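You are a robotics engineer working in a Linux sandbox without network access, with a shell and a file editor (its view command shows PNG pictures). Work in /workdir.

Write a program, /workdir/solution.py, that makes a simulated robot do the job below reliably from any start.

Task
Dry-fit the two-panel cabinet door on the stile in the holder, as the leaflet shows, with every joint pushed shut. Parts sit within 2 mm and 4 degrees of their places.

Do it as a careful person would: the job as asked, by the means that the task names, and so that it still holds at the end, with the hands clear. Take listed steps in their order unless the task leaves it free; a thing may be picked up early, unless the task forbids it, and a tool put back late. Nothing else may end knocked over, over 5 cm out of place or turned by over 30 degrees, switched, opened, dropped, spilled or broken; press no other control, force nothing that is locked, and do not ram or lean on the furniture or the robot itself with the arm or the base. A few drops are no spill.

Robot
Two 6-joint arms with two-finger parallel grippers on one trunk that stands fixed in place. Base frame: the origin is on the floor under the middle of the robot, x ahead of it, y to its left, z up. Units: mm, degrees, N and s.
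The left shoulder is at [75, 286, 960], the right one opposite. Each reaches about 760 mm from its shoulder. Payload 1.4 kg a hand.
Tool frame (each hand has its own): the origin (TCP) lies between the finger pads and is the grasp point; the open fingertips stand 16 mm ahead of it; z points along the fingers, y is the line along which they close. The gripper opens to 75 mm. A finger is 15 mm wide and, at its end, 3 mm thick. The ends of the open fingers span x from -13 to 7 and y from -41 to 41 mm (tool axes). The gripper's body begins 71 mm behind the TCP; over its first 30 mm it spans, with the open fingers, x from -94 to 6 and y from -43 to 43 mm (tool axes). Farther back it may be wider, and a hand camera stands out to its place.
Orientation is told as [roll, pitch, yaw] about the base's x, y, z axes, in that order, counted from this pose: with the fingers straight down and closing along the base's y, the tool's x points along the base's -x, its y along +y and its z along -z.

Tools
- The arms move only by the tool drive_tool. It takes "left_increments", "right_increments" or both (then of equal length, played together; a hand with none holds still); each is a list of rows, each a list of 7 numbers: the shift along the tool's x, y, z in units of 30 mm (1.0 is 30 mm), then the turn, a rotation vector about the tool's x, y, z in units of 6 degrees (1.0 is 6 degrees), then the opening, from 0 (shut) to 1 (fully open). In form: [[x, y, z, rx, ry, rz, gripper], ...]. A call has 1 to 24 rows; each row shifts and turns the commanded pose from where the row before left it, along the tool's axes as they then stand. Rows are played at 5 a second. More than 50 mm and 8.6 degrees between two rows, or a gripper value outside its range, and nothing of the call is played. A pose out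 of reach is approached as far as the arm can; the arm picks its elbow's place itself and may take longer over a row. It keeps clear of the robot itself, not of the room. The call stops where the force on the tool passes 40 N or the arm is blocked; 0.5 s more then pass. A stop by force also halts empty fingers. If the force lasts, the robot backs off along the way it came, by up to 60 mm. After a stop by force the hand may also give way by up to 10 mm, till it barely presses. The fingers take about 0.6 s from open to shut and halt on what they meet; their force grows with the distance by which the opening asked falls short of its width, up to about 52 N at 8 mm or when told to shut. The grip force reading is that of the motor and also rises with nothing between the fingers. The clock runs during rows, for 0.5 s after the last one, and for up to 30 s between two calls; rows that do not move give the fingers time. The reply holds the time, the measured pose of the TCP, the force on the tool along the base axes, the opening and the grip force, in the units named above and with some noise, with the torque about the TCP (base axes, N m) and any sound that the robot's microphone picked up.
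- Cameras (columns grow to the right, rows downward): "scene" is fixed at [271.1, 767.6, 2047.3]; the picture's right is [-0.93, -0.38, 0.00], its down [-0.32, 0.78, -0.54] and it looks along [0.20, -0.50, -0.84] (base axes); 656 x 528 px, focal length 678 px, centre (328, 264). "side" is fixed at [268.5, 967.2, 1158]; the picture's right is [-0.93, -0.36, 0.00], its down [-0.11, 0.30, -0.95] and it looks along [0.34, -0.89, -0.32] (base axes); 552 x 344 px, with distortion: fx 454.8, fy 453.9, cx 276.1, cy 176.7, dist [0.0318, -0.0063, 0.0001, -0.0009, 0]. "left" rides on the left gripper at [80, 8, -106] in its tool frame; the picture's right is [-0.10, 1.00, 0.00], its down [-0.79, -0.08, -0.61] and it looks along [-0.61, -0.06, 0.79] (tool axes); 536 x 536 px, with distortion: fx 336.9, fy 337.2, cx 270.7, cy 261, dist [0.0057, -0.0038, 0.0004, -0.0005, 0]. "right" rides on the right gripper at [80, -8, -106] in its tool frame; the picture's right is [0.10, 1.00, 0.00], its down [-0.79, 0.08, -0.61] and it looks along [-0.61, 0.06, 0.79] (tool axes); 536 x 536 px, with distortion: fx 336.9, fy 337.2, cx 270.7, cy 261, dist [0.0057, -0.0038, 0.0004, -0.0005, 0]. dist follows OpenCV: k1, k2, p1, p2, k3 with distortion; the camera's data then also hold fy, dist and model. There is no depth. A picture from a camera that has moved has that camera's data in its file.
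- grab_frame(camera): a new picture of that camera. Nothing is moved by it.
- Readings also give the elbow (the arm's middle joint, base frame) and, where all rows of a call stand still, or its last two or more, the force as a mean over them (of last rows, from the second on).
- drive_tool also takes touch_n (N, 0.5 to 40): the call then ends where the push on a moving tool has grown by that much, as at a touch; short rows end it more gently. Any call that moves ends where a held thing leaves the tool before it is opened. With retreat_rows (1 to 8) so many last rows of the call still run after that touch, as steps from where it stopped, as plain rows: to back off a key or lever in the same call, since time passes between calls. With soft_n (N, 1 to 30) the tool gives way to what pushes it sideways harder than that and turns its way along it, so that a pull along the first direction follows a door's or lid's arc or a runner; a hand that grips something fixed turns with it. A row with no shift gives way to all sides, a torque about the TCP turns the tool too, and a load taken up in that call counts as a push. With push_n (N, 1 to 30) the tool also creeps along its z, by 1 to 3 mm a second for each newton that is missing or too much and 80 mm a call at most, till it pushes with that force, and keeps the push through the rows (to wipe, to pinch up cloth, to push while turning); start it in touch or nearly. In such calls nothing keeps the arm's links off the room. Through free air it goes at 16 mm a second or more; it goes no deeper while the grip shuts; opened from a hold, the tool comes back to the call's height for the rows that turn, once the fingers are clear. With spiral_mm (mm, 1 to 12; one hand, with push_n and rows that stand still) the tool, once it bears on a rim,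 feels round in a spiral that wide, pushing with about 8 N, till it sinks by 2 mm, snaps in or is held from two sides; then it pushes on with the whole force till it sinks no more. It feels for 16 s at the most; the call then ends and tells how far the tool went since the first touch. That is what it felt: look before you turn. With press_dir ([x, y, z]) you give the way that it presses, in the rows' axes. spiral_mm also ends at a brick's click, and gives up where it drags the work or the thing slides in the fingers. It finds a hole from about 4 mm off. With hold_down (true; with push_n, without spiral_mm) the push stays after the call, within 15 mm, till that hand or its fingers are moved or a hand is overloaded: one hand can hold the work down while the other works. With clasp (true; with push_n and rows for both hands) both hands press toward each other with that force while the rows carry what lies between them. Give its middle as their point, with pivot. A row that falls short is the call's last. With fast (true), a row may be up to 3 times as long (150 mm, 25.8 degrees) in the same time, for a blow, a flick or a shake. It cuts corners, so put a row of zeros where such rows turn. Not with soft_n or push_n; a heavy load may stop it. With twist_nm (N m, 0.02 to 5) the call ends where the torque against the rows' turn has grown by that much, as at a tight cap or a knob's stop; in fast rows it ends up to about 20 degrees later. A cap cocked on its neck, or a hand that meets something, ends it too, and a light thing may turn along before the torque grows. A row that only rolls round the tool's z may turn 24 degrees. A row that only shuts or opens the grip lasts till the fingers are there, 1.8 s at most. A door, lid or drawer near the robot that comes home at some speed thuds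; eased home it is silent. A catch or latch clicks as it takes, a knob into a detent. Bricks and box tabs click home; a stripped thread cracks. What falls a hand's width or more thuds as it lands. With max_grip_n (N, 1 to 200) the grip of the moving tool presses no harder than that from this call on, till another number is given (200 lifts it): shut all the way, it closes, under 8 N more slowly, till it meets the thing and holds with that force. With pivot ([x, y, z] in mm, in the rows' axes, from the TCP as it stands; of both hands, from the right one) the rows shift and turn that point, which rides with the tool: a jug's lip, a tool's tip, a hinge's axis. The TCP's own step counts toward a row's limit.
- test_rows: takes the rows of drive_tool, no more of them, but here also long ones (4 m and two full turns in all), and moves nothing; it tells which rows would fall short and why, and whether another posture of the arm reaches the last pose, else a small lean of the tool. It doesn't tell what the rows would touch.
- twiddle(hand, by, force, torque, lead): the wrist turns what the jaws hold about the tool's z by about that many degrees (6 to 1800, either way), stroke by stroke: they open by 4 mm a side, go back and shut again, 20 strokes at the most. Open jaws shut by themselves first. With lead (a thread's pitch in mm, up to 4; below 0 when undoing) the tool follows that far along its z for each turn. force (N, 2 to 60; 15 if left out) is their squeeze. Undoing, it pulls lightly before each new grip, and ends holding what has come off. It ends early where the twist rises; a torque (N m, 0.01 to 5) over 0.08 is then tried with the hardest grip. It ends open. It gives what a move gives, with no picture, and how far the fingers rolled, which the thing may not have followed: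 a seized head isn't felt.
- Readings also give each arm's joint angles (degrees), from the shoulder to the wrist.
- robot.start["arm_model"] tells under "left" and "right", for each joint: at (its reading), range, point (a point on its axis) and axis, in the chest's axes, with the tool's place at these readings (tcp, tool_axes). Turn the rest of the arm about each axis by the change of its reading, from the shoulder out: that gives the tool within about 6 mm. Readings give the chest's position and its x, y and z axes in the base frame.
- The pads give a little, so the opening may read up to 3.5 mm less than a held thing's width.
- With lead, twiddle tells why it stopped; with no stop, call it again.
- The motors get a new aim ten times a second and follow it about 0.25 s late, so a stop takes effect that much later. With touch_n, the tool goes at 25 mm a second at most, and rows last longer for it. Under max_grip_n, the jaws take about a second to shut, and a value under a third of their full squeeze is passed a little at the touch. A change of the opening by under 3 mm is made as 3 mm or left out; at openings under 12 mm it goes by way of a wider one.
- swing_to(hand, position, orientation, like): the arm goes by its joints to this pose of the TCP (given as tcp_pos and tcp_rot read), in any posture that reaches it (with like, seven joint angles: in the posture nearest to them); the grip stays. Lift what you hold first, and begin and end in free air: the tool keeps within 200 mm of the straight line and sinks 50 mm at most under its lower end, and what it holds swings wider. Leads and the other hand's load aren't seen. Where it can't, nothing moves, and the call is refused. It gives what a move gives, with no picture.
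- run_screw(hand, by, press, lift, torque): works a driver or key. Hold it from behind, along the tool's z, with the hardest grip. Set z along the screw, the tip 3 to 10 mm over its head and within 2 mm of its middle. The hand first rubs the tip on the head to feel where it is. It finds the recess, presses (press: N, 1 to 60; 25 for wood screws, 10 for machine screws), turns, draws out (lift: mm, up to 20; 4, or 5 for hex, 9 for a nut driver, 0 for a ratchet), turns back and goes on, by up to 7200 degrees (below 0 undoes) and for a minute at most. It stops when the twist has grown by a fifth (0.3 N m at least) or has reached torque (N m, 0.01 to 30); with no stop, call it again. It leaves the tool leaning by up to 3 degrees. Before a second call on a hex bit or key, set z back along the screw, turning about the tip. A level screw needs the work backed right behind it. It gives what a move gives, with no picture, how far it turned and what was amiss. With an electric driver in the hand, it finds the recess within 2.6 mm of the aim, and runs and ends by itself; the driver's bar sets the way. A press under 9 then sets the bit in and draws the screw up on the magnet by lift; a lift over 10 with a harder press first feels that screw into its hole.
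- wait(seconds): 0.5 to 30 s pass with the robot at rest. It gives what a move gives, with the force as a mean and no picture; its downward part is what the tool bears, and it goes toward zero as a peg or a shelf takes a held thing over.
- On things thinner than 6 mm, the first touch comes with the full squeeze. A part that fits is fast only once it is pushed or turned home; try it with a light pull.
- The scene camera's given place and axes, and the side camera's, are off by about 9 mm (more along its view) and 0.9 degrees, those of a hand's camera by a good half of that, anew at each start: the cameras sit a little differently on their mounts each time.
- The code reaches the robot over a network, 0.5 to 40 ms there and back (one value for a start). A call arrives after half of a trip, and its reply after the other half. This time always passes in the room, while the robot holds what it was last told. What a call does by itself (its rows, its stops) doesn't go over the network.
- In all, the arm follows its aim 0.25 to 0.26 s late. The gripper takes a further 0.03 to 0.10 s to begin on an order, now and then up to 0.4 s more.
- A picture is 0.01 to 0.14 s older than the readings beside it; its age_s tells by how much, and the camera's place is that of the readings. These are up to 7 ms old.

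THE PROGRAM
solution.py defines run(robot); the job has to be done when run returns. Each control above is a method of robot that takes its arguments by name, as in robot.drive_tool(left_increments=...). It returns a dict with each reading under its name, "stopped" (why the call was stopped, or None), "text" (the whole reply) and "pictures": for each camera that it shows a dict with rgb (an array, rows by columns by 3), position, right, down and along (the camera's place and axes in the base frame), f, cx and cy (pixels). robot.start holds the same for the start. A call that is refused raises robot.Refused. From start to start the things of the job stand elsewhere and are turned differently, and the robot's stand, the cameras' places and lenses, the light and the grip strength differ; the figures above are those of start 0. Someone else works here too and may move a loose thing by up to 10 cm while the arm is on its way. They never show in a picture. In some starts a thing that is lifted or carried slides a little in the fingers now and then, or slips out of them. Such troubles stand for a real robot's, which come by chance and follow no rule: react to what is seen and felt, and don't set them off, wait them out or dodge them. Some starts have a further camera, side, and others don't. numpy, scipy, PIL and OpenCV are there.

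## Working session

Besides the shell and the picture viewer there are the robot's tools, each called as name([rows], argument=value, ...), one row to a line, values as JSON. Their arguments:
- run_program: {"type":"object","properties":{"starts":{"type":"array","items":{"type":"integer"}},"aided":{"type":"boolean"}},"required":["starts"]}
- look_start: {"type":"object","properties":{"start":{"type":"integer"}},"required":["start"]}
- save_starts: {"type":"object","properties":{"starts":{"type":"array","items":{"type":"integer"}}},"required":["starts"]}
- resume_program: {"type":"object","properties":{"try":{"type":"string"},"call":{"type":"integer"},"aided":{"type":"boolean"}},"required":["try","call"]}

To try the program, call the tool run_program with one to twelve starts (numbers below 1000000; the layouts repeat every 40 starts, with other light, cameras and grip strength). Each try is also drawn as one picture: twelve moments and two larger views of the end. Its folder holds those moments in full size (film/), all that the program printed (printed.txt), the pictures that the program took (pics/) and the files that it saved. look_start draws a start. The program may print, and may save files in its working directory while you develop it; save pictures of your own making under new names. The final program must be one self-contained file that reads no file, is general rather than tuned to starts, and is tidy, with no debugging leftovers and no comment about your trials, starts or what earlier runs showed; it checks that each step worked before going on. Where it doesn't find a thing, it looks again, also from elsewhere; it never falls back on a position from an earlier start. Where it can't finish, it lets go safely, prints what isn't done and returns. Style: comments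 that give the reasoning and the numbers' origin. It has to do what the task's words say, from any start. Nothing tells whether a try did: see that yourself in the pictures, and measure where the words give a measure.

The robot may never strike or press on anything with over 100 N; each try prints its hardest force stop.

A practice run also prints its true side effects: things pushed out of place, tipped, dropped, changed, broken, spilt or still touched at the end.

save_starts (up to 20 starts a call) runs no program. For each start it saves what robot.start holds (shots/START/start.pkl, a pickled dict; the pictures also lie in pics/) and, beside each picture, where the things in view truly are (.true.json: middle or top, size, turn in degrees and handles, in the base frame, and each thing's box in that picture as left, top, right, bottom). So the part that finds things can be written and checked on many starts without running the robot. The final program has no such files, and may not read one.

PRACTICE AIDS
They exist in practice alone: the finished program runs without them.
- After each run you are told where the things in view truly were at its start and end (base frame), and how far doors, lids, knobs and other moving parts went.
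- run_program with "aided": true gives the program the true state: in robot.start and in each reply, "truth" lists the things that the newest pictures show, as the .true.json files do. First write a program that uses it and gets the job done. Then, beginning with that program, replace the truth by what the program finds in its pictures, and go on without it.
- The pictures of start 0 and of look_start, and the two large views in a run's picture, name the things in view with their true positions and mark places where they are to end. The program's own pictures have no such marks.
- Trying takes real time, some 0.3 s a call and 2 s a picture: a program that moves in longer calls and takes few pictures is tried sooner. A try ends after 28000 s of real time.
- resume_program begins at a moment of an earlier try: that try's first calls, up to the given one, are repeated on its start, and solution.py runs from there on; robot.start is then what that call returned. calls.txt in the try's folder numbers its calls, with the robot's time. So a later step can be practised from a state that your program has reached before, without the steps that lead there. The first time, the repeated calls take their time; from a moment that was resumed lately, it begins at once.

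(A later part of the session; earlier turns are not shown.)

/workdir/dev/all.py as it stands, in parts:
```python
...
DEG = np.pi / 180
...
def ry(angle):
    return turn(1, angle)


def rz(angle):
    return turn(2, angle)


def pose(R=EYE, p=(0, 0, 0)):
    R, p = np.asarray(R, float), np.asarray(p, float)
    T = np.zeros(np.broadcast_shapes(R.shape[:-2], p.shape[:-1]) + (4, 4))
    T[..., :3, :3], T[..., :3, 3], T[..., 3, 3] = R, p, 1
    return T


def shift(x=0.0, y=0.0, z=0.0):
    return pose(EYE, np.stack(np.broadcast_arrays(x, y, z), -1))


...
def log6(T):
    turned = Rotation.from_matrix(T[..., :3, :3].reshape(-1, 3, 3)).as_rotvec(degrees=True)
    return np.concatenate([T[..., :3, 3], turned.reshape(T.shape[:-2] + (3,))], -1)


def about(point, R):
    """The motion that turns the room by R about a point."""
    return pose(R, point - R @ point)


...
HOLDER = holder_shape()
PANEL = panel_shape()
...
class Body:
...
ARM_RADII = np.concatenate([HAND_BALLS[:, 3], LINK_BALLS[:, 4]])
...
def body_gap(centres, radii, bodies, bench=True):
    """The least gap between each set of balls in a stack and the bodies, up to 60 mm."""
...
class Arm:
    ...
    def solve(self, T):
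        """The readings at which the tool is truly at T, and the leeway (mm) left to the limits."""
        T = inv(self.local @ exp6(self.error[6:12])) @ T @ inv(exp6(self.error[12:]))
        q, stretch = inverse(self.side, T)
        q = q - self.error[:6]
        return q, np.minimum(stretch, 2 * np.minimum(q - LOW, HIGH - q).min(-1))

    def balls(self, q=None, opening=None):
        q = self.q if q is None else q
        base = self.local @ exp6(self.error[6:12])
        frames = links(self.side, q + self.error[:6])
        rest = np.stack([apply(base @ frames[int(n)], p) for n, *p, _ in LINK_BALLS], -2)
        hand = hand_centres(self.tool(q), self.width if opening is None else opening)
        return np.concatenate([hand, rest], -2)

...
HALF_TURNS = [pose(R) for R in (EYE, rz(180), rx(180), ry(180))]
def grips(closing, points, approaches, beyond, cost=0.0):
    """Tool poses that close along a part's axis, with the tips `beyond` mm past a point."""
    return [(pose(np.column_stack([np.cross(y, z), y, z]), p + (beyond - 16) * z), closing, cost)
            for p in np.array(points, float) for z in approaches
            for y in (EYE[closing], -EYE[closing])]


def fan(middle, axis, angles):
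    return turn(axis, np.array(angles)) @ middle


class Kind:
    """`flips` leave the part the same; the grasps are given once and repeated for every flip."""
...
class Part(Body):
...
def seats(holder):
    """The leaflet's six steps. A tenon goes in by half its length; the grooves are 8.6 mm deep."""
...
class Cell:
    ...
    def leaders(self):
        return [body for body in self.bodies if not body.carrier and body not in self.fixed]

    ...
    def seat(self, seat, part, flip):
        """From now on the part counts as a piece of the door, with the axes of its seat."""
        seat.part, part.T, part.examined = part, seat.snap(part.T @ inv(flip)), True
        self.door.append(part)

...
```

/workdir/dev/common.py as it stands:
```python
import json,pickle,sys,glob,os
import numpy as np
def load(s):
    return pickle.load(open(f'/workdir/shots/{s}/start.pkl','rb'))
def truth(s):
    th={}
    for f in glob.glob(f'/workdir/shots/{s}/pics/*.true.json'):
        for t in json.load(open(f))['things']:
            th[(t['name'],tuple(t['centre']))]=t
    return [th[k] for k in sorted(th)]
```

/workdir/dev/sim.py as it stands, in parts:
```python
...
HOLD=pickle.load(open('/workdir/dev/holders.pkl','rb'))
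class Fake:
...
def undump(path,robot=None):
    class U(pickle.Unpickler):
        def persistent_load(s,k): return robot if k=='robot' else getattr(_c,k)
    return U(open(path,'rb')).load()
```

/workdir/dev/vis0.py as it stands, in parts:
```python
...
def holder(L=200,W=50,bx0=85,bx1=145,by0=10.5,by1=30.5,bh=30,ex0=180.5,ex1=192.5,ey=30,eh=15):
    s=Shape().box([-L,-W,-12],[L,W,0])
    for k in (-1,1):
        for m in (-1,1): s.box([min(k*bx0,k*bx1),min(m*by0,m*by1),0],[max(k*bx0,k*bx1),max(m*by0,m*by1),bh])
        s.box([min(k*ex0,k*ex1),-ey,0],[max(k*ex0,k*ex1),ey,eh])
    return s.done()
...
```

```bash
cd /workdir; ./ev 3 | tail -42;  ./ev 9 | awk '/===== left panel/{f=1} f' | head -70
```

```text
[251] plan 0.5 right [0. -1.1 20.1 126.9 -126.8 0.9] 0.0 (0, 0)
[264] down [-0.4 -0.2 17. -0.4 -0.2 16.9] [4.3 0.3 -0.6]
[268] plug [-0.8 0.5 13.6 -0.8 0.6 13.6] [9.5 1.9 2.3]
[270] push 14 [-0.4 0.6 8.7 -0.4 0.7 8.5] [1.3 0.7 1.6] give 3.0
[272] seen [-0.8 0.6 9.1 -0.8 0.7 9.] [-0. -0.1 0. -0. 0. 0.]
[274] push 22 [-0.4 0.1 -0.9 -0.4 0.2 -1.1] [-0.3 0.4 1.6] give 2.9
[276] seen [-0.8 0.8 -0.6 -0.8 1. -0.7] [-0.1 -0.1 0.2 -0. 0.7 0.]
[281] seated lower right tenon [-0.1 -0. -0.3 -0.1 0. -0.3] [0.8 0.1 0.2 -0.2 0. -0.]
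[281] true -0.2896988895284949 [([497.0, -218.0, 797.0], -90.0, 0)]
[281] ===== left rail
[286] still leaflet 0.06 1.0
[288] look L083 ['left'] False sup 0.00/0 cam 0.0/0.0 0.0s
[288] SETBACK no grasp gets the rail into its seat
[291] ===== left rail
[292] still leaflet 0.07 1.0
[294] look L086 ['left'] False sup 0.00/0 cam 0.0/0.0 0.0s
[294] SETBACK no grasp gets the rail into its seat
[297] ===== left rail
[298] still leaflet 0.07 1.0
[300] look L089 ['left'] False sup 0.00/0 cam 0.0/0.0 0.0s
[300] SETBACK no grasp gets the rail into its seat
[303] ===== left rail
[304] still leaflet 0.05 1.0
[306] look L092 ['left'] False sup 0.00/0 cam 0.0/0.0 0.0s
[306] SETBACK no grasp gets the rail into its seat
[309] ===== left rail
[310] still leaflet 0.06 1.0
[312] look L095 ['left'] False sup 0.00/0 cam 0.0/0.0 0.0s
[312] SETBACK no grasp gets the rail into its seat
[315] ===== left rail
[316] still leaflet 0.05 1.0
[318] look L098 ['left'] False sup 0.00/0 cam 0.0/0.0 0.0s
[318] SETBACK no grasp gets the rail into its seat
[321] ===== left rail
[322] still leaflet 0.06 0.0
[324] look L101 ['left'] False sup 0.00/0 cam 0.0/0.0 0.0s
[324] SETBACK no grasp gets the rail into its seat
[327] ===== left rail
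[328] still leaflet 0.06 1.0
[330] look L104 ['left'] False sup 0.00/0 cam 0.0/0.0 0.0s
[330] SETBACK no grasp gets the rail into its seat
[333] PRINT not done: left rail, middle rail, right rail, left panel, right panel, upper left tenon, upper middle tenon, upper right tenon, upper stile
[411] ===== left panel
[416] plan 1.9 right [60.7 0. 62.4 147.4 0. -103.2] 0.0 (8, 80)
[426] plan 1.7 right [61.1 -0. 62.6 145.8 -0.6 -105.1] 0.0 (8, 80)
[445] wedge [2. 16. 2.] [-0.3 3.6 139. -0.3 3.2 138.6] [0.4 0.2 1.1] 5.0
[446] wedge [3 16 0] [-4.9 -27.6 136.9 -5.1 -22.3 135.7] [-0.9 -1.3 2.3] 5.3
[447] wedge [4. 8. 0.] [-5.7 -20. 137.9 -5.8 -16.3 136.3] [-1.4 -1.5 -0.5] 5.0
[449] wedge [5. 0. 0.] [1.3 12. 129. 1.3 12.3 129.8] [-3.5 -0.7 0.6] 5.9
[450] wedge [10 0 0] [-0.1 0.1 129.1 -0.1 0.1 128.8] [0.1 -0.6 -1.8] 5.9
[452] look L111 ['left', 'right'] False sup 0.61/703 | panel 0.34/208 [0. 0. 0. 0. 0. 0.] | stile 0.69/364 [0. 0. 0. 0. 0. 0.] cam 0.0/0.0 0.2s
[452] wedged [-13.9 15.3 141.2 -14.5 16.8 129.1] [-7. 7.2 134.1 7.4 5.7 0.3]
[480] wedge [2. 16. 2.] [0.1 2. 138.2 0.1 1.9 138.] [-0.3 0.4 0.4] 5.3
[481] wedge [3 16 0] [-4.3 -29.3 135.8 -4.4 -25.3 134.6] [-5.7 -4.2 -0.3] 5.3
[482] wedge [4. 8. 0.] [-4. -20.7 137.1 -4. -17.8 135.5] [-2.3 -1.3 0.5] 5.3
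[484] wedge [5. 0. 0.] [8.6 5.4 96.8 8.5 4.5 102.1] [-1.6 -1. -1.4] 5.9
[485] wedge [10 0 0] [0.7 1.2 127.9 0.7 1. 128.6] [-0.2 -0.6 0.5] 5.9
[487] look L118 ['left', 'right'] False sup 0.62/735 | panel 0.46/211 [0. 0. 0. 0. 0. 0.] | stile 0.64/392 [0. 0. 0. 0. 0. 0.] cam 0.0/0.0 0.2s
[487] wedged [-6.2 15.5 134.8 -6.4 17. 126.9] [-1.5 6.7 130. 7.7 3.8 0.5]
[487] SETBACK the right arm does not reach
[492] ===== left panel
[492] plan 2.3 right [58.7 -0.2 67.8 151.8 1. -96.4] 0.0 None
[507] plan 1.0 left [-10.4 -0.1 65.4 0.1 120.2 -0.3] 0.0 (15, 0)
[523] wedge [2. 16. 2.] [-2.1 2.2 139.3 -2.1 2.6 138.9] [0.7 0.1 0.4] 5.0
[524] wedge [3 16 0] [3.8 -23.2 137.6 3.8 -23.1 138.8] [-0.1 0.2 3.8] 5.3
[525] wedge [4. 15. 0.] [5.5 -12. 138.4 5.5 -12.2 140.3] [-4.4 -0.2 -0.6] 5.3
[527] wedge [5. 0. 0.] [5.5 19.3 136.5 5.5 19.2 137.9] [-4.7 -0.4 -0.4] 5.9
[528] wedge [10 0 0] [6.4 -12.1 128.3 6.4 -12.5 130.4] [2.4 0.3 0.3] 5.9
[530] look L126 ['left', 'right'] False sup 0.36/690 | panel 0.31/198 [0. 0. 0. 0. 0. 0.] | stile 0.33/414 [0. 0. 0. 0. 0. 0.] cam 0.0/0.0 0.2s
[530] look L127 ['left', 'right'] False sup 0.38/657 | panel 0.37/167 [0. 0. 0. 0. 0. 0.] | stile 0.33/414 [0. 0. 0. 0. 0. 0.] cam 0.0/0.0 0.3s
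[530] look L128 ['left', 'right'] False sup 0.55/674 | panel 0.72/204 [0. 0. 0. 0. 0. 0.] | stile 0.42/392 [0. 0. 0. 0. 0. 0.] cam 0.0/0.0 0.3s
[530] SETBACK the panel is not where it should be
[536] ===== left panel
[536] plan 0.6 left [-10.8 -1.3 65.9 9.3 118.6 15.3] 0.0 (0, 0)
[541] look L129 ['left', 'right'] False sup 0.60/757 | panel 0.32/163 [0. 0. 0. 0. 0. 0.] | stile 0.67/580 [0. 0. 0. 0. 0. 0.] cam 0.0/0.0 0.2s
[541] look L130 ['left', 'right'] False sup 0.60/769 | panel 0.33/163 [0. 0. 0. 0. 0. 0.] | stile 0.66/591 [0. 0. 0. 0. 0. 0.] cam 0.0/0.0 0.3s
[541] look L131 ['left', 'right'] False sup 0.60/758 | panel 0.32/164 [0. 0. 0. 0. 0. 0.] | stile 0.67/579 [0. 0. 0. 0. 0. 0.] cam 0.0/0.0 0.3s
[541] SETBACK the panel is not where it should be
[545] ===== left panel
[545] plan 1.1 left [-10.8 -1.3 65.9 9.3 118.6 15.3] 0.0 (0, 0)
[550] look L132 ['left', 'right'] False sup 0.58/779 | panel 0.31/165 [0. 0. 0. 0. 0. 0.] | stile 0.64/603 [0. 0. 0. 0. 0. 0.] cam 0.0/0.0 0.2s
[550] look L133 ['left', 'right'] False sup 0.58/765 | panel 0.32/164 [0. 0. 0. 0. 0. 0.] | stile 0.65/590 [0. 0. 0. 0. 0. 0.] cam 0.0/0.0 0.4s
[550] look L134 ['left', 'right'] False sup 0.62/762 | panel 0.47/148 [0. 0. 0. 0. 0. 0.] | stile 0.65/603 [0. 0. 0. 0. 0. 0.] cam 0.0/0.0 0.3s
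[550] SETBACK the panel is not where it should be
[554] ===== left panel
[554] plan 1.6 left [-10.8 -1.3 65.9 9.3 118.6 15.3] 0.0 (0, 0)
[559] look L135 ['left', 'right'] False sup 0.60/773 | panel 0.32/162 [0. 0. 0. 0. 0. 0.] | stile 0.66/596 [0. 0. 0. 0. 0. 0.] cam 0.0/0.0 0.2s
[559] look L136 ['left', 'right'] False sup 0.60/766 | panel 0.32/163 [0. 0. 0. 0. 0. 0.] | stile 0.67/589 [0. 0. 0. 0. 0. 0.] cam 0.0/0.0 0.3s
[559] look L137 ['left', 'right'] False sup 0.63/776 | panel 0.47/148 [0. 0. 0. 0. 0. 0.] | stile 0.67/613 [0. 0. 0. 0. 0. 0.] cam 0.0/0.0 0.3s
[559] SETBACK the panel is not where it should be
[563] ===== left panel
[563] plan 2.1 left [-10.8 -1.3 65.9 9.3 118.6 15.3] 0.0 (0, 0)
[568] look L138 ['left', 'right'] False sup 0.59/751 | panel 0.32/163 [0. 0. 0. 0. 0. 0.] | stile 0.66/576 [0. 0. 0. 0. 0. 0.] cam 0.0/0.0 0.2s
[568] look L139 ['left', 'right'] False sup 0.59/746 | panel 0.32/163 [0. 0. 0. 0. 0. 0.] | stile 0.66/571 [0. 0. 0. 0. 0. 0.] cam 0.0/0.0 0.3s
[568] look L140 ['left', 'right'] False sup 0.63/755 | panel 0.49/146 [0. 0. 0. 0. 0. 0.] | stile 0.65/596 [0. 0. 0. 0. 0. 0.] cam 0.0/0.0 0.3s
[568] SETBACK the panel is not where it should be
[572] ===== left panel
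[572] plan 2.6 left [-10.8 -1.3 65.9 9.3 118.6 15.3] 0.0 (0, 0)
[577] look L141 ['left', 'right'] False sup 0.60/755 | panel 0.34/163 [0. 0. 0. 0. 0. 0.] | stile 0.66/580 [0. 0. 0. 0. 0. 0.] cam 0.0/0.0 0.2s
[577] look L142 ['left', 'right'] False sup 0.60/757 | panel 0.34/163 [0. 0. 0. 0. 0. 0.] | stile 0.66/581 [0. 0. 0. 0. 0. 0.] cam 0.0/0.0 0.3s
[577] look L143 ['left', 'right'] False sup 0.60/755 | panel 0.34/163 [0. 0. 0. 0. 0. 0.] | stile 0.66/579 [0. 0. 0. 0. 0. 0.] cam 0.0/0.0 0.3s
[577] SETBACK the panel is not where it should be
[581] ===== left panel
[581] plan 3.1 left [-10.8 -1.3 65.9 9.3 118.6 15.3] 0.0 (0, 0)
[586] look L144 ['left', 'right'] False sup 0.60/752 | panel 0.33/164 [0. 0. 0. 0. 0. 0.] | stile 0.67/575 [0. 0. 0. 0. 0. 0.] cam 0.0/0.0 0.2s
[586] look L145 ['left', 'right'] False sup 0.60/745 | panel 0.33/163 [0. 0. 0. 0. 0. 0.] | stile 0.67/569 [0. 0. 0. 0. 0. 0.] cam 0.0/0.0 0.4s
[586] look L146 ['left', 'right'] False sup 0.64/748 | panel 0.49/146 [0. 0. 0. 0. 0. 0.] | stile 0.67/588 [0. 0. 0. 0. 0. 0.] cam 0.0/0.0 0.3s
[586] SETBACK the panel is not where it should be
[590] PRINT not done: left panel, right panel, upper left tenon, upper middle tenon, upper right tenon, upper stile
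```

```bash
cd /workdir; ./trc 12 | awk '/^\[69[0-9]\]|^\[7[0-3][0-9]\]/' | grep look | cut -c1-200; ./mo 12 156 159 165 170 -s 0.7
```

```text
[690] look L155 ['left', 'right'] True sup 0.82/850 | panel 0.81/184 [-0.1 -0. 0.2 -0.1 0.2 -0.1] | stile 0.80/523 [0.1 0. 0. -0.1 0. 0.] cam 0.4/0.1 0.3s
[698] look L156 ['left', 'right'] True sup 0.81/792 | panel 0.78/175 [-0.5 0.1 0.8 2.3 0.1 5.6] | stile 0.81/497 [-0.1 0.1 0.1 -0.7 -0. -0.] cam 1.2/0.3 0.3s
[703] look L157 ['left', 'right'] False sup 0.62/661 | panel 0.74/123 [0. 0. 0. 0. 0. 0.] | stile 0.49/398 [0. 0. 0. 0. 0. 0.] cam 0.0/0.0 0.2s
[703] look L158 ['left', 'right'] False sup 0.62/688 | panel 0.78/127 [0. 0. 0. 0. 0. 0.] | stile 0.49/422 [0. 0. 0. 0. 0. 0.] cam 0.0/0.0 0.3s
[703] look L159 ['left', 'right'] False sup 0.62/675 | panel 0.80/125 [0. 0. 0. 0. 0. 0.] | stile 0.49/411 [0. 0. 0. 0. 0. 0.] cam 0.0/0.0 0.3s
[708] look L160 ['left', 'right'] True sup 0.67/852 cam 1.5/0.4 0.2s
[710] look L161 ['left', 'right'] True sup 0.78/832 | panel 0.79/113 [-0. -0. 0.1 0. 0. -0.1] | stile 0.75/674 [-0.4 0.1 0.1 -0. -0. 0.] cam 1.3/0.1 0.2s
[716] look L162 ['left', 'right'] True sup 0.76/1317 | panel 0.90/104 [-0.3 0. -0.2 -0.5 0. -0.1] | stile 0.75/1121 [0.1 0.1 0.5 -0.1 0. 0.1] cam 1.9/0.3 0.3s
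[719] look L163 ['left', 'right'] True sup 0.76/1331 | panel 0.84/107 [-0.2 0. -0.1 -0.2 0. -0.1] | stile 0.75/1138 [0.1 0.1 0.5 -0. -0. 0.1] cam 0.9/0.2 0.2s
[725] look L164 ['left', 'right'] True sup 0.62/1382 | panel 0.77/70 [0. 0.1 -4.1 -1.9 0.1 -0.] | stile 0.58/1161 [-0.4 0.1 0.4 0.1 -0.1 0.] cam 1.2/0.3 0.3s
[728] look L165 ['left', 'right'] False sup 0.60/1385 | panel 0.45/96 [0. 0. 0. 0. 0. 0.] | stile 0.55/1170 [0. 0. 0. 0. 0. 0.] cam 0.0/0.0 0.4s
[728] look L166 ['left', 'right'] True sup 0.65/1327 | panel 0.81/83 [-0. -0.1 -8. 1.2 -0. 0.] | stile 0.60/1112 [-0.1 0. 0.5 -0.2 -0. 0.] cam 0.4/0.1 0.5s
[732] look L167 ['left', 'right'] True sup 0.56/1169 | panel 0.78/76 [0. 0. -0.2 -1.1 0.2 -0.] | stile 0.52/936 [-0.1 0.2 0.3 -0.3 -0. -0.] cam 1.3/0.1 0.3s
[736] look L168 ['left', 'right'] False sup 0.45/1262 | panel 0.46/56 [0. 0. 0. 0. 0. 0.] | stile 0.38/994 [0. 0. 0. 0. 0. 0.] cam 0.0/0.0 0.3s
[736] look L169 ['left', 'right'] False sup 0.45/1265 | panel 0.48/53 [0. 0. 0. 0. 0. 0.] | stile 0.38/997 [0. 0. 0. 0. 0. 0.] cam 0.0/0.0 0.4s
[736] look L170 ['left', 'right'] False sup 0.53/1180 | panel 0.67/126 [0. 0. 0. 0. 0. 0.] | stile 0.47/912 [0. 0. 0. 0. 0. 0.] cam 0.0/0.0 0.5s
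```

View /workdir/dev/m.png

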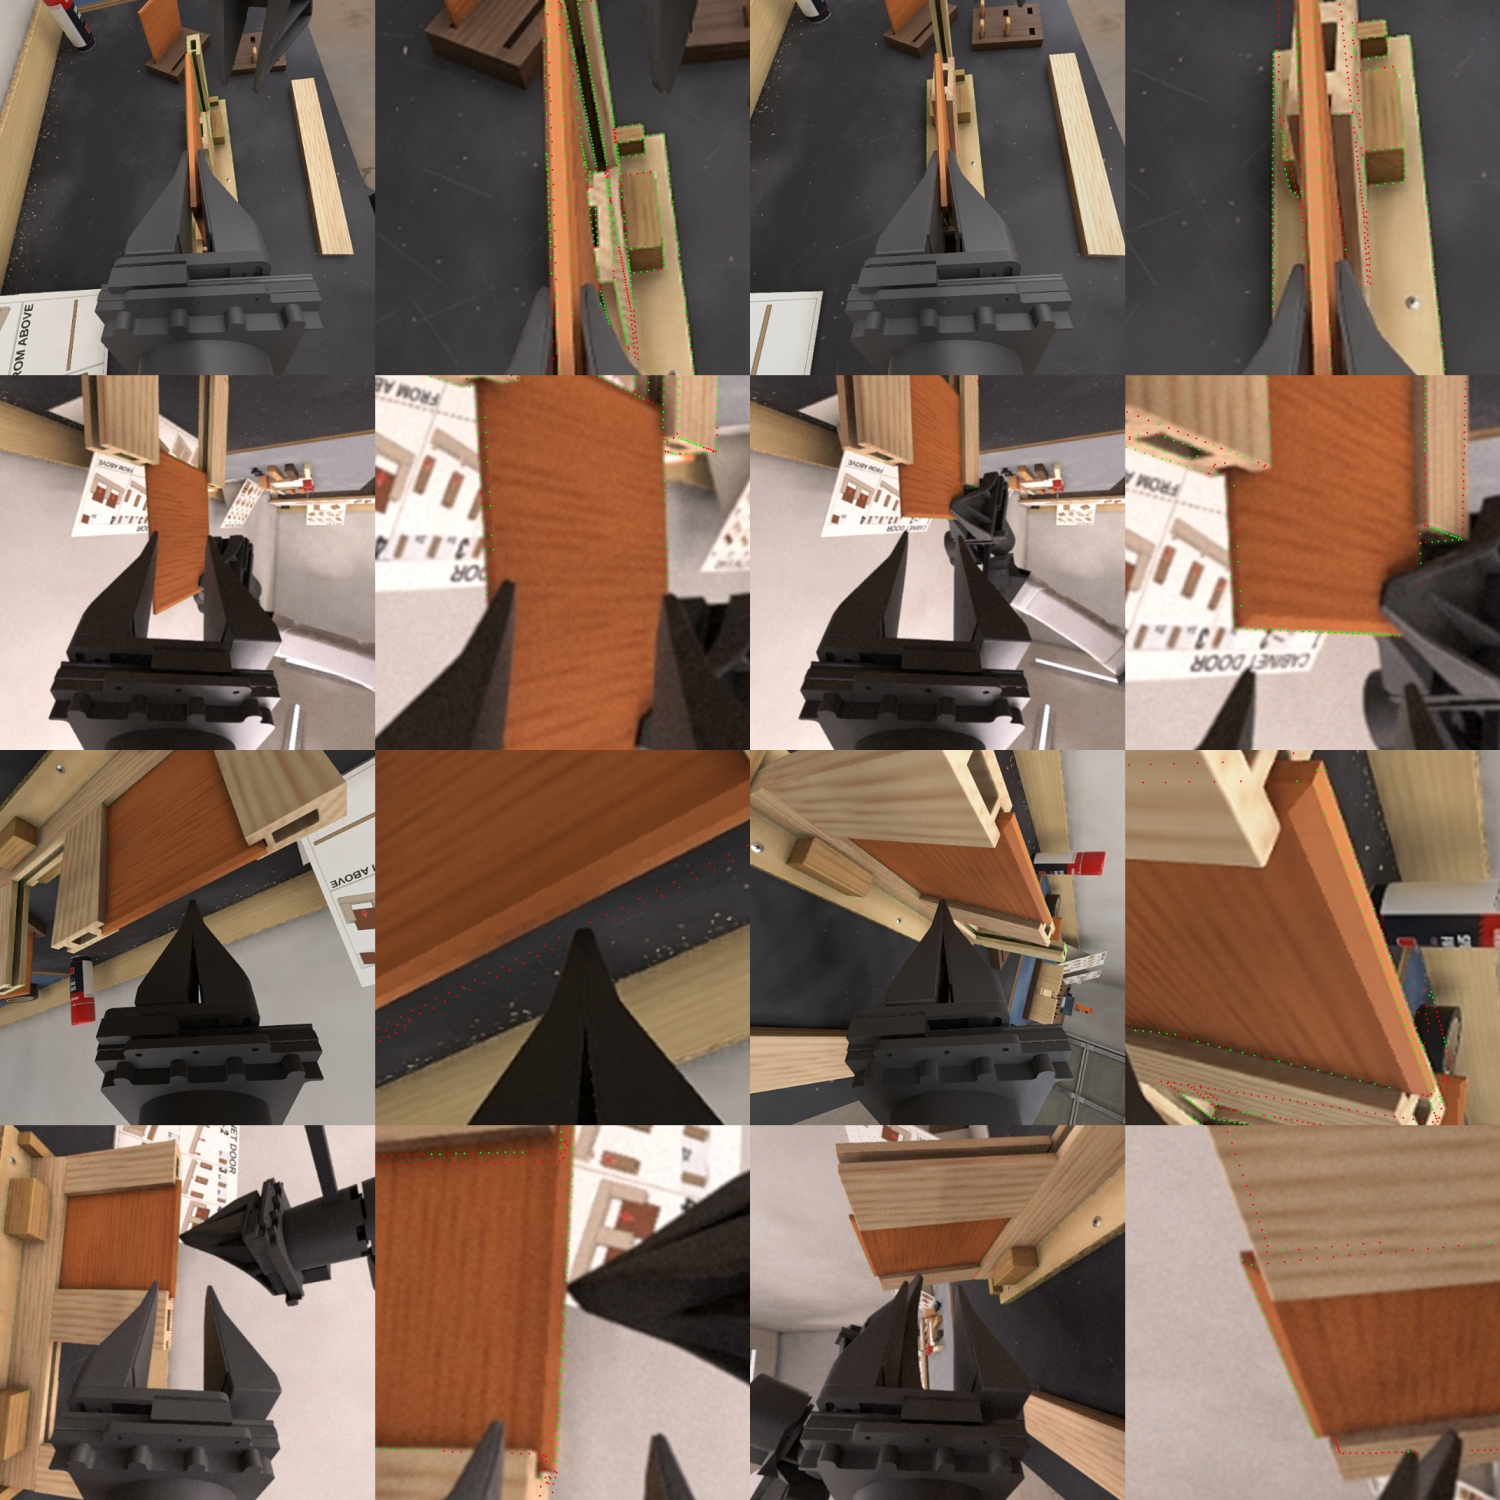

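```bash
cd /workdir/dev; cat > t18.py <<'EOF'
from sim import *
import core as C, collections
C.say=lambda *a:0
P=collections.defaultdict(list)
for n in range(40):
    h=HOLD[n][1]; h=np.round((h[:2]-[-3,-10])/50)*50+[-3,-10]; P[tuple(h.astype(int))].append(n)
G=grips(1,[(x,0,60) for x in (0,24,48)],fan(-Z,1,range(-80,81,10)),3)+grips(1,[(x,0,z) for x in (48.5,30,12) for z in (-30,0,30,58)],fan(-X,1,range(-60,61,10)),3)
K=Kind(PANEL,0.6,HALF_TURNS[:1],G,40); print(len(K.grasps.T))
for h in sorted(P):
    cell=Cell(Fake(P[h][0])); cell.holder=Body('holder',HOLDER,pose(rz(-90),(h[0],h[1],774.5))); cell.bodies=[cell.holder]; cell.seats=seats(cell.holder)
    for s in cell.seats[:7]:
        p=Part('x',s.kind,s.T); cell.bodies.append(p); cell.seat(s,p,np.eye(4))
    out=[]
    for s in cell.seats[7:9]:
        o=[]
        for arm in cell.arms:
            r=[]
            for lean in (0,6):
                best=(-99,)
                for hold in (20,45,80,100):
                    def tool(height,lean):
                        foot=s.T[:3,3]-Z*64
                        return about(foot,ry(-lean))@shift(z=height)@s.T@K.grasps.T
                    T=np.array([tool(hold,lean),tool(hold,lean)@shift(z=-K.grasps.back),tool(120,lean),shift(130*np.sin(lean*DEG))@tool(146,lean)])
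                    q,lee=arm.solve(T); lee=lee.min(0); i=np.flatnonzero(lee>-30)
                    if not len(i): continue
                    gap=body_gap(arm.balls(q[:,i],12),ARM_RADII,cell.bodies).min(0); l=np.where(gap>2,lee[i],-99); j=i[l.argmax()]
                    if l.max()>best[0]+3: best=(int(l.max()),hold)
                r.append(str(best).replace(' ',''))
            o.append(arm.name[0]+' '.join(r))
        out.append(' '.join(o))
    print(h[0],h[1],P[h],' | '.join(out),flush=True)
EOF
python3 t18.py
```

```text
884
497 -110 [18, 22, 23] l(42,20) (66,80) r(44,80) (57,45) | l(43,100) (61,100) r(-16,80) (10,45)
497 -60 [3] l(45,80) (60,80) r(42,80) (64,80) | l(48,100) (60,100) r(5,45) (37,45)
497 -10 [16] l(39,80) (52,45) r(48,80) (61,100) | l(51,100) (56,80) r(26,20) (41,20)
547 -110 [2, 26, 30] l(37,100) (44,80) r(29,100) (37,80) | l(43,80) (44,100) r(-99,) (-15,100)
547 -60 [8, 20, 28, 29, 31, 33] l(34,100) (37,45) r(22,100) (36,80) | l(35,100) (41,100) r(-26,45) (5,80)
547 -10 [12, 39] l(16,80) (38,100) r(31,100) (35,100) | l(32,100) (38,100) r(4,80) (28,80)
547 40 [9, 34] l(-19,45) (14,45) r(27,100) (44,100) | l(25,100) (37,100) r(35,100) (40,100)
547 90 [4, 13, 27] l(-99,) (-8,45) r(46,100) (37,100) | l(25,100) (38,80) r(37,100) (41,80)
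597 -110 [32, 36] l(22,100) (23,45) r(-6,80) (10,80) | l(3,100) (13,80) r(-99,) (-99,)
597 -60 [5, 15] l(3,80) (17,45) r(-5,100) (14,100) | l(21,100) (32,80) r(-99,) (-20,100)
597 -10 [1] l(-25,100) (0,100) r(21,100) (13,100) | l(29,100) (18,100) r(-99,) (-7,100)
597 40 [7, 19, 21, 24, 25] l(-99,) (-16,100) r(27,100) (32,100) | l(3,100) (14,100) r(-3,20) (16,45)
597 90 [10, 11] l(-99,) (-28,100) r(11,100) (21,80) | l(-8,80) (14,100) r(20,100) (21,45)
647 -60 [0] l(-2,20) (0,20) r(-21,45) (0,100) | l(-99,) (-14,80) r(-99,) (-99,)
647 -10 [35] l(-99,) (-99,) r(-14,80) (0,80) | l(-17,80) (-3,80) r(-99,) (-99,)
647 40 [38] l(-99,) (-99,) r(-99,) (-9,80) | l(-13,80) (0,80) r(-3,20) (-3,20)
647 90 [6, 14, 17, 37] l(-99,) (-99,) r(-99,) (-24,80) | l(-99,) (-16,80) r(5,80) (6,20)
```

```bash
cd /workdir/dev; cat > t19.py <<'EOF'
from sim import *
import core as C
h=(597,-60)
cell=Cell(Fake(5)); cell.holder=Body('holder',HOLDER,pose(rz(-90),(h[0],h[1],774.5))); cell.bodies=[cell.holder]; cell.seats=seats(cell.holder)
for s in cell.seats[:7]:
    p=Part('x',s.kind,s.T); cell.bodies.append(p); cell.seat(s,p,np.eye(4))
s=cell.seats[7]; arm=cell.right
for a in (-20,-10,-5,0,5,10,20):
  for T,_,_ in grips(1,[(48.5,0,0)],fan(-X,1,[a]),3):
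    TT=np.array([shift(z=100)@s.T@T,shift(z=100)@s.T@T@shift(z=-30),shift(z=146)@s.T@T]); q,l=arm.solve(TT)
    if l.min()>-60: print(a,TT[0,:3,2],TT[0,:3,3],q[0],q[1],l,body_gap(arm.balls(q,12),ARM_RADII,cell.bodies))
m=load(5)['arm_model']['right']; print([ (j['range'],j['axis']) for j in m['joints']] if 'joints' in m else m)
EOF
python3 t19.py
```

```text
-20 [-0.   0.9 -0.3] [597.  -39.2 964.9] [  9.5  66.5  41.1  48.   22.1 116. ] [  6.5  68.8  33.5  60.3  21.  108.5] [3.9 5.7 2.6] [ 3.7 -9.1 35.1]
-20 [-0.   0.9 -0.3] [597.  -39.2 964.9] [ 12.6  66.9  22.8  59.5  23.5 -56.9] [  9.7  65.5  22.8  66.9  22.1 -63.5] [ -5.3 -11.4 -21.9] [ -5.8 -21.4  13.9]
-10 [-0.   1.  -0.2] [597.  -39.8 962.8] [  9.4  62.6  59.4  15.1  13.7 133.7] [  6.3  63.5  54.3  30.2  11.8 122.6] [-31.4  -9.1 -31.4] [-14.7 -14.9  21.6]
-10 [-0.   1.  -0.2] [597.  -39.8 962.8] [ 11.   56.9  51.2  24.6  14.8 -41.8] [  7.9  58.1  45.8  38.   12.7 -51.3] [25.4 18.  11.6] [  4.  -25.5   8.7]
-5 [-0.   1.  -0.1] [597.  -40.  961.6] [ 10.4  54.4  63.5  -2.   11.5 -25.4] [  7.3  53.9  61.5   9.2   8.8 -34.3] [19.  13.7 19. ] [ 10.  -19.9  10.3]
0 [-0.  1.  0.] [597.  -40.  960.5] [  9.9  56.4  71.  -37.5   9.9   0. ] [  6.8  55.4  73.  -38.4   6.8   0. ] [15.9  9.6 15.9] [ 17. -13.  17.]
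5 [-0.   1.   0.1] [597.  -40.  959.4] [  9.6  64.1  68.3 -70.1  10.8  27.3] [  6.5  66.6  66.7 -81.1   8.2  37.5] [17.6 12.4 17.6] [15.2 -4.9 25. ]
10 [-0.   1.   0.2] [597.  -39.8 958.2] [  11.    86.3   51.4  -90.5   14.8 -138.2] [   7.9   90.3   46.   -98.3   12.7 -128.7] [-40.4 -21.5 -40.4] [-36.6 -46.  -30.9]
10 [-0.   1.   0.2] [597.  -39.8 958.2] [  9.4  72.7  59.5 -89.3  13.7  46.3] [  6.3  76.7  54.4 -99.1  11.8  57.4] [ -2.7 -22.3   7.4] [ -6.2 -16.5   8.6]
20 [-0.   0.9  0.3] [597.  -39.2 956.1] [  12.6  104.2   22.8  -96.1   23.5 -123.1] [   9.7  105.6   22.8 -103.6   22.1 -116.5] [-16.2 -31.1 -19.9] [-30.2 -36.1 -21.2]
20 [-0.   0.9  0.3] [597.  -39.2 956.1] [   9.5   86.5   41.3 -103.5   22.1   64. ] [   6.5   91.6   33.8 -108.    21.    71.5] [-30.9 -40.1 -25.6] [-25.8 -33.9 -25.8]
{'at': [4.41, 11.0, 0.0, 91.51, 77.62, 89.87, 4.48], 'range': [[-148.0, 173.0], [-88.0, 118.0], [0.0, 0.0], [2.0, 175.0], [-88.0, 88.0], [2.0, 178.0], [-118.0, 118.0]], 'point': [[60.0, -300.0, -40.9], [79.9, -298.4, 0.0], [79.9, -298.4, 0.0], [130.2, -294.6, 259.1], [381.6, -275.2, 264.7], [420.8, -272.2, 190.6], [381.3, -275.2, 155.4]], 'axis': [[0.0, 0.0, 1.0], [-0.0768, 0.997, 0.0], [0.0, 0.0, 0.0], [-0.0768, 0.997, 0.0], [-0.0768, 0.997, 0.0], [-0.997, -0.0768, 0.0023], [-0.0024, 0.0021, -1.0]], 'slides': [False, False, False, False, False, False, False], 'tcp': [337.0, -274.8, 24.5], 'tool_axes': [[-1.0, 0.0014, 0.0024], [0.0014, 1.0, 0.0021], [-0.0024, 0.0021, -1.0]]}
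```

```bash
cd /workdir; ./trc 3 | grep -n 'leaflet\|rail' | head -30 | cut -c1-200; ./mo 3 82 84 -s 0.55; ls runs/027_start3/*.pkl
```

```text
3:[7] find leaflet 0.93 [738.5 311.8 744.3 -0.4 0.3 -96.7]
8:[7] find rail 0.68 [370. 261.2 749.6 64.3 -76.5 -76.4]
9:[7] find rail 0.77 [424.4 167. 750. 72.7 -63.6 -63.6]
10:[7] find rail 0.62 [384.1 344. 750. 64.6 -76.1 -76.2]
37:[51] examine rail left share 1.00 [422.9 179.8 742. 72.3 -63.1 -62.5]
41:[53] examine rail left share 0.73 [367.7 274.3 742.5 35.9 -87. -49.3]
44:[55] examine leaflet left share 0.55 [719.8 326.5 744.2 -0.4 0.3 -97.]
48:[57] examine rail left share 0.99 [380.4 362.9 740.1 63.7 -76. -76.]
79:[113] still leaflet 0.13 0.0
80:[113] still rail 0.27 2.0
81:[113] find leaflet 0.93 [740.1 318.1 745.5 -0.2 -0.1 -96.7]
82:[113] find rail 0.68 [370.2 259.7 749.8 64.4 -76.4 -76.4]
85:[115] examine rail left share 0.75 [365. 274.6 740.5 63.3 -75.7 -76.7]
88:[117] examine leaflet left share 0.55 [709.3 322.9 745.4 -0.4 -0. -97.8]
116:[164] still leaflet 0.12 4.0
117:[164] find leaflet 0.93 [739.8 315.6 747.2 -0.1 -0.2 -96.7]
119:[166] examine leaflet left share 0.46 [729.5 325.2 747.2 -0.1 0. -96.9]
155:[237] still leaflet 0.07 1.0
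156:[237] find leaflet 0.93 [739.9 314.5 747.7 -0.1 -0.2 -96.8]
158:[239] examine leaflet left share 0.49 [727.9 321. 747.7 -0.1 0.1 -96.6]
183:[281] ===== left rail
184:[286] still leaflet 0.06 1.0
185:[286] find leaflet 0.93 [739.9 312.8 747.8 -0.2 -0.2 -96.8]
187:[288] examine leaflet left share 0.48 [728.6 320.1 747.8 -0.2 0.1 -96.6]
190:[288] PRINT setback: no grasp gets the rail into its seat
191:[288] SETBACK no grasp gets the rail into its seat
192:[291] ===== left rail
193:[292] still leaflet 0.07 1.0
194:[292] find leaflet 0.93 [740.1 314. 747.1 -0.2 -0.2 -96.8]
196:[294] examine leaflet left share 0.49 [728.9 320.3 747.1 -0.2 0.1 -96.5]
runs/027_start3/scene.pkl
runs/027_start3/setback0288.pkl
runs/027_start3/setback0294.pkl
runs/027_start3/setback0300.pkl
runs/027_start3/setback0306.pkl
runs/027_start3/setback0312.pkl
runs/027_start3/setback0318.pkl
runs/027_start3/setback0324.pkl
runs/027_start3/setback0330.pkl
runs/027_start3/state0006.pkl
runs/027_start3/state0108.pkl
runs/027_start3/state0159.pkl
runs/027_start3/state0232.pkl
runs/027_start3/state0281.pkl
runs/027_start3/state0291.pkl
runs/027_start3/state0297.pkl
runs/027_start3/state0303.pkl
runs/027_start3/state0309.pkl
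runs/027_start3/state0315.pkl
runs/027_start3/state0321.pkl
runs/027_start3/state0327.pkl
```

View /workdir/dev/m.png

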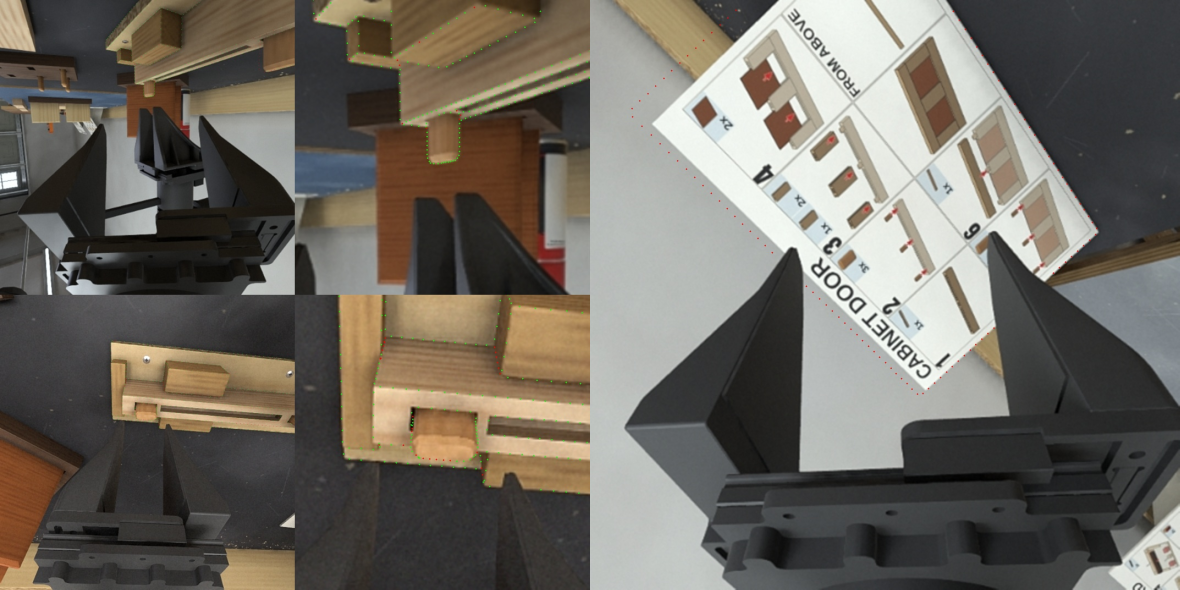

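```bash
cd /workdir; ./trc 3 | sed -n 1,62p | grep -v 'show' | cut -c1-150
```

```text
[6] find holder 0.86 [502.2 -64.3 767.5 -0.6 -0.4 -90.7]
[6] ===== lower stile
[7] find leaflet 0.93 [738.5 311.8 744.3 -0.4 0.3 -96.7]
[7] find stile 0.88 [578.8 -10.3 762.7 -0.1 -0.1 -94.4]
[7] find stile 0.76 [343.6 -111.8 749.2 70.9 -66.5 -66.5]
[7] find block 0.77 [376.1 -421.3 747.6 -0.1 -0.1 -78.2]
[7] find stand 0.60 [618.2 -398.8 752.7 -0.1 -0.1 -127.4]
[7] find rail 0.68 [370. 261.2 749.6 64.3 -76.5 -76.4]
[7] find rail 0.77 [424.4 167. 750. 72.7 -63.6 -63.6]
[7] find rail 0.62 [384.1 344. 750. 64.6 -76.1 -76.2]
[14] look L001 ['left'] True sup 0.86/305 cam 9.4/2.9 0.8s
[16] look L002 ['left'] True sup 0.91/423 cam 3.7/0.4 0.6s
[18] look L003 ['left'] True sup 0.75/289 cam 3.6/0.5 0.7s
[20] look L004 ['left'] True sup 0.90/279 cam 3.2/0.6 0.7s
[22] look L005 ['left'] True sup 0.93/418 cam 1.1/0.2 0.6s
[31] look L006 ['right'] True sup 0.85/313 cam 4.1/2.2 0.7s
[33] look L007 ['right'] True sup 0.91/437 cam 5.3/1.1 0.5s
[35] look L008 ['right'] True sup 0.84/228 cam 4.1/0.5 0.7s
[37] look L009 ['right'] True sup 0.89/346 cam 2.2/0.3 0.7s
[39] look L010 ['right'] True sup 0.82/209 cam 4.8/0.3 0.5s
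[41] look L011 ['right'] True sup 0.89/214 cam 1.1/0.7 0.0s
[41] examine block right share 0.82 [373.8 -422.4 747.4 -0.3 0. -78.]
[43] look L013 ['right'] True sup 0.85/61 cam 0.2/0.0 0.0s
[43] examine stand right share 0.83 [622. -400.5 752.3 -0.1 -0.3 -127.3]
[45] look L015 ['right'] True sup 0.94/311 cam 0.7/0.1 0.0s
[45] ev 141 margin 35.5 [180. 10. 22.5]
[45] examine stile right share 0.98 [341.7 -109. 745.2 -71.3 66.1 -67.1]
[49] look L017 ['left'] True sup 0.94/397 cam 0.9/0.2 0.0s
[49] ev 197 margin 87.2 [180. 10. 22.5]
[49] examine stile left share 0.97 [578.9 -0.9 755.6 -0.1 -0.8 -94.3]
[51] look L019 ['left'] True sup 0.81/218 cam 0.8/0.3 0.0s
[51] ev 84 margin 23.7 [22.5 10. 65.]
[51] examine rail left share 1.00 [422.9 179.8 742. 72.3 -63.1 -62.5]
[53] look L021 ['left'] True sup 0.84/48 cam 0.6/0.2 0.0s
[53] ev 38 margin 2.2 [28. 10. 65.]
[53] examine rail left share 0.73 [367.7 274.3 742.5 35.9 -87. -49.3]
[55] look L023 ['left'] False sup 0.60/6 cam 0.0/0.0 0.0s
[55] examine leaflet left share 0.55 [719.8 326.5 744.2 -0.4 0.3 -97.]
[57] look L025 ['left'] False sup 0.66/6 cam 0.0/0.0 0.0s
[57] ev 83 margin 23.9 [22.5 10. 65.]
[57] examine rail left share 0.99 [380.4 362.9 740.1 63.7 -76. -76.]
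[57] plan 0.3 right [7. -0. 20.1 -173.9 0. 46.6] 10.0 (0, 0)
[63] look L028 ['right'] True sup 0.92/312 | stile 1.00/154 [1.2 -0.7 0.1 -0.2 0. 0.] cam 2.3/0.3 0.1s
[70] look L029 ['right'] True sup 0.91/346 | stile 0.99/194 [-0.3 -0.8 -0. -0. 0. -0.2] cam 1.0/0.2 0.1s
[72] clamped 19.6 [-0.2 -0. -0.5 0. -0.2 -0.]
[74] look L030 ['right'] True sup 0.84/384 | stile 0.90/162 [-1.3 0.1 -0.5 0.4 0.1 0.] cam 0.8/0.1 0.5s
[74] plan 0.0 right [7.9 0.2 19.6 173.4 0.2 -47.] 0.0 (0, 0)
[79] look L031 ['left', 'right'] True sup 0.92/989 | stile 0.92/528 [-0.8 0. 0.7 -0.1 -0. 0.1] cam 1.2/0.2 0.2s
[79] line 7 [-7.6 0.3 6.2 -7.1 0.3 6.7]
[86] look L032 ['left', 'right'] True sup 0.91/969 | stile 0.91/512 [0.3 0.1 -0.2 -0.3 -0. 0.2] cam 0.9/0.4 0.2s
[86] line 4 [-0.9 -0.9 0.6 -0.2 -0.9 0.6]
[90] look L033 ['left', 'right'] True sup 0.92/972 | stile 0.91/520 [-0.1 -0.1 -0.1 0.2 -0. -0.1] cam 0.5/0.2 0.2s
[90] line 4 [-0.1 -0.2 0.6 -0.4 -0.3 -0.5]
```

```bash
cd /workdir/dev; cat > t20.py <<'EOF'
from sim import *
for f in sys.argv[1:]:
    c=undump(f); print(f[-35:],log6(c.holder.T))
    for a in c.arms: print(' ',a.name,len(a.sightings),a.error)
    for b in c.leaders(): print('  ',b.name,b.T[:3,3]-c.holder.T[:3,3]*(1,1,0),end='')
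    print()
EOF
python3 t20.py ../runs/027_start3/state0108.pkl ../runs/027_start3/state0281.pkl ../runs/027_start12/state0299.pkl ../runs/027_start20/state0219.pkl ../runs/027_start9/state0411.pkl; cat t14.py | head -20
```

```text
../runs/027_start3/state0108.pkl [506.1 -63.8 767.5  -0.6  -0.4 -90.6]
  left 14 [-0.1  0.   0.1 -0.7 -1.5  2.   3.8  3.3 -4.3 -0.1  0.4  0.   0.9 -0.1 -1.5  0.1  0.2 -0.2]
  right 18 [-0.5  1.   0.4 -0.3  0.3  1.  22.6 -8.1 -5.5 -0.6 -0.9 -0.1  1.   0.  -1.2 -0.2  0.6  0.1]
   leaflet [213.6 390.3 744.2]   stile [-164.4  -45.3  745.2]   block [-132.3 -358.6  747.4]   stand [ 115.9 -336.7  752.3]   rail [-138.4  338.   742.5]   rail [-83.3 243.5 742. ]   rail [-125.8  426.6  740.1]
../runs/027_start3/state0281.pkl [506.1 -63.8 767.5  -0.6  -0.4 -90.6]
  left 39 [-0.1  0.2  0.3 -0.4 -1.6  2.3 14.8 -0.1 -6.4 -0.3 -0.1 -0.1  1.   0.  -2.3  0.1  0.3 -0.2]
  right 49 [-0.5  1.3  0.2 -0.3 -0.   1.  23.  -9.7 -5.1 -0.7 -0.9 -0.1  1.1  0.3 -1.4 -0.2  0.7  0.1]
   stile [-164.4  -45.3  745.2]   block [-132.3 -357.9  747.4]   stand [ 115.9 -336.7  752.3]   rail [-83.3 243.5 742. ]   rail [-125.8  426.6  740.1]   rail [-141.1  338.4  740.5]   leaflet [221.7 384.8 747.7]
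../runs/027_start12/state0299.pkl [550.  -16.  771.3  -0.   -0.  -90.5]
  left 43 [ 0.   1.3  0.1 -3.4 -0.8 -0.8  5.7  0.4  0.7  0.1 -0.9 -0.1  2.   0.  -1.8 -0.1 -0.4  0.1]
  right 48 [ -0.4   0.9   0.6  -3.5  -0.7   2.6   1.3 -10.5   1.3  -0.4  -0.7  -0.3   1.2  -0.1  -1.7  -0.3   0.5   0.2]
   leaflet [292.3 390.7 746.4]   stile [-201.6  -30.2  749.8]   block [-130.3 -325.1  748. ]   stand [  53.1 -366.7  752.7]   rail [-122.4  337.4  749.3]   rail [-135.8  237.7  747.8]   rail [-166.8  462.4  749.3]
../runs/027_start20/state0219.pkl [535.4 -67.4 773.6   0.    0.  -90.1]
  left 33 [ -0.1   1.    0.3  -0.7  -1.   -3.7 -11.4  -4.3   8.2   0.3   0.2   0.2   1.4   0.2  -3.1  -0.1   0.6   0.3]
  right 35 [ -0.1   0.9  -0.   -0.5  -0.8  -0.5 -13.7  -7.    7.4  -0.    0.2  -0.3   1.4  -0.1  -2.2   0.2  -0.3  -0. ]
   leaflet [292.  395.2 743.4]   stile [-136.1  -18.   753.3]   block [-136.1 -301.5  750.3]   stand [ 141.9 -259.6  753. ]   rail [-97.1 327.8 752.1]   rail [-113.8  468.5  752.4]   rail [-147.1  216.1  753. ]
../runs/027_start9/state0411.pkl [562.   47.  770.6   0.3   0.2 -89.1]
  left 47 [-0.5  0.7 -0.5  1.3  0.3 -1.8 17.6  9.5 -3.5  0.6 -0.1  0.1  1.2  0.4 -1.  -0.1  0.3  0.1]
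  right 55 [ 0.2  0.9  0.5 -3.6 -0.6  2.8 15.5 -8.3  0.2 -0.2 -0.6  0.3  1.3  0.2 -2.  -0.3  0.1  0.2]
   leaflet [275.  418.4 743.8]   stile [-176.5   -1.9  747.6]   block [-113.4 -309.9  746.8]   stand [  84.2 -348.8  752. ]
from sim import *
import core as C
from PIL import Image
def pic(run,n,cam):
    d=json.load(open(f'/workdir/runs/{run}/pics/{n:03d}_{cam}.json')); d['rgb']=np.array(Image.open(f'/workdir/runs/{run}/pics/{n:03d}_{cam}.png').convert('RGB')); return d
def panel(L,t):
    ring=lambda y,b: np.array([(60.5-b,y,b-72),(b-60.5,y,b-72),(b-60.5,y,72-b),(60.5-b,y,72-b)])
    rings=[ring(-3,L),ring(-t,0),ring(t,0),ring(3,L)]
    faces = [unit(np.cross(np.roll(a, -1, 0) - a, b - a)) for a, b in zip(rings, rings[1:])]
    faces = [np.tile(-Y, (4, 1)), *faces, np.tile(Y, (4, 1))]
    shape = Shape(2.0, "orange").solid(np.vstack(rings))
    for k, i in itertools.product(range(4), range(4)):
        if norm(faces[k][i]-faces[k+1][i])>.01:
            shape.edge(rings[k][i], rings[k][(i + 1) % 4], faces[k][i], faces[k + 1][i])
        if k < 3: shape.edge(rings[k][i], rings[k + 1][i], faces[k + 1][i - 1], faces[k + 1][i])
    return shape.done()
if __name__=='__main__':
    v=View(pic('024_start36',563,'right')); v.T=np.eye(4)
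    # corners read off the enlarged picture: near face bevel start, top near, top far (camera-side end), then the far end
    pts=np.array([(217,158),(249,162),(280,157),(163,500),(181,499)])/3+(210,80)-1/3
```

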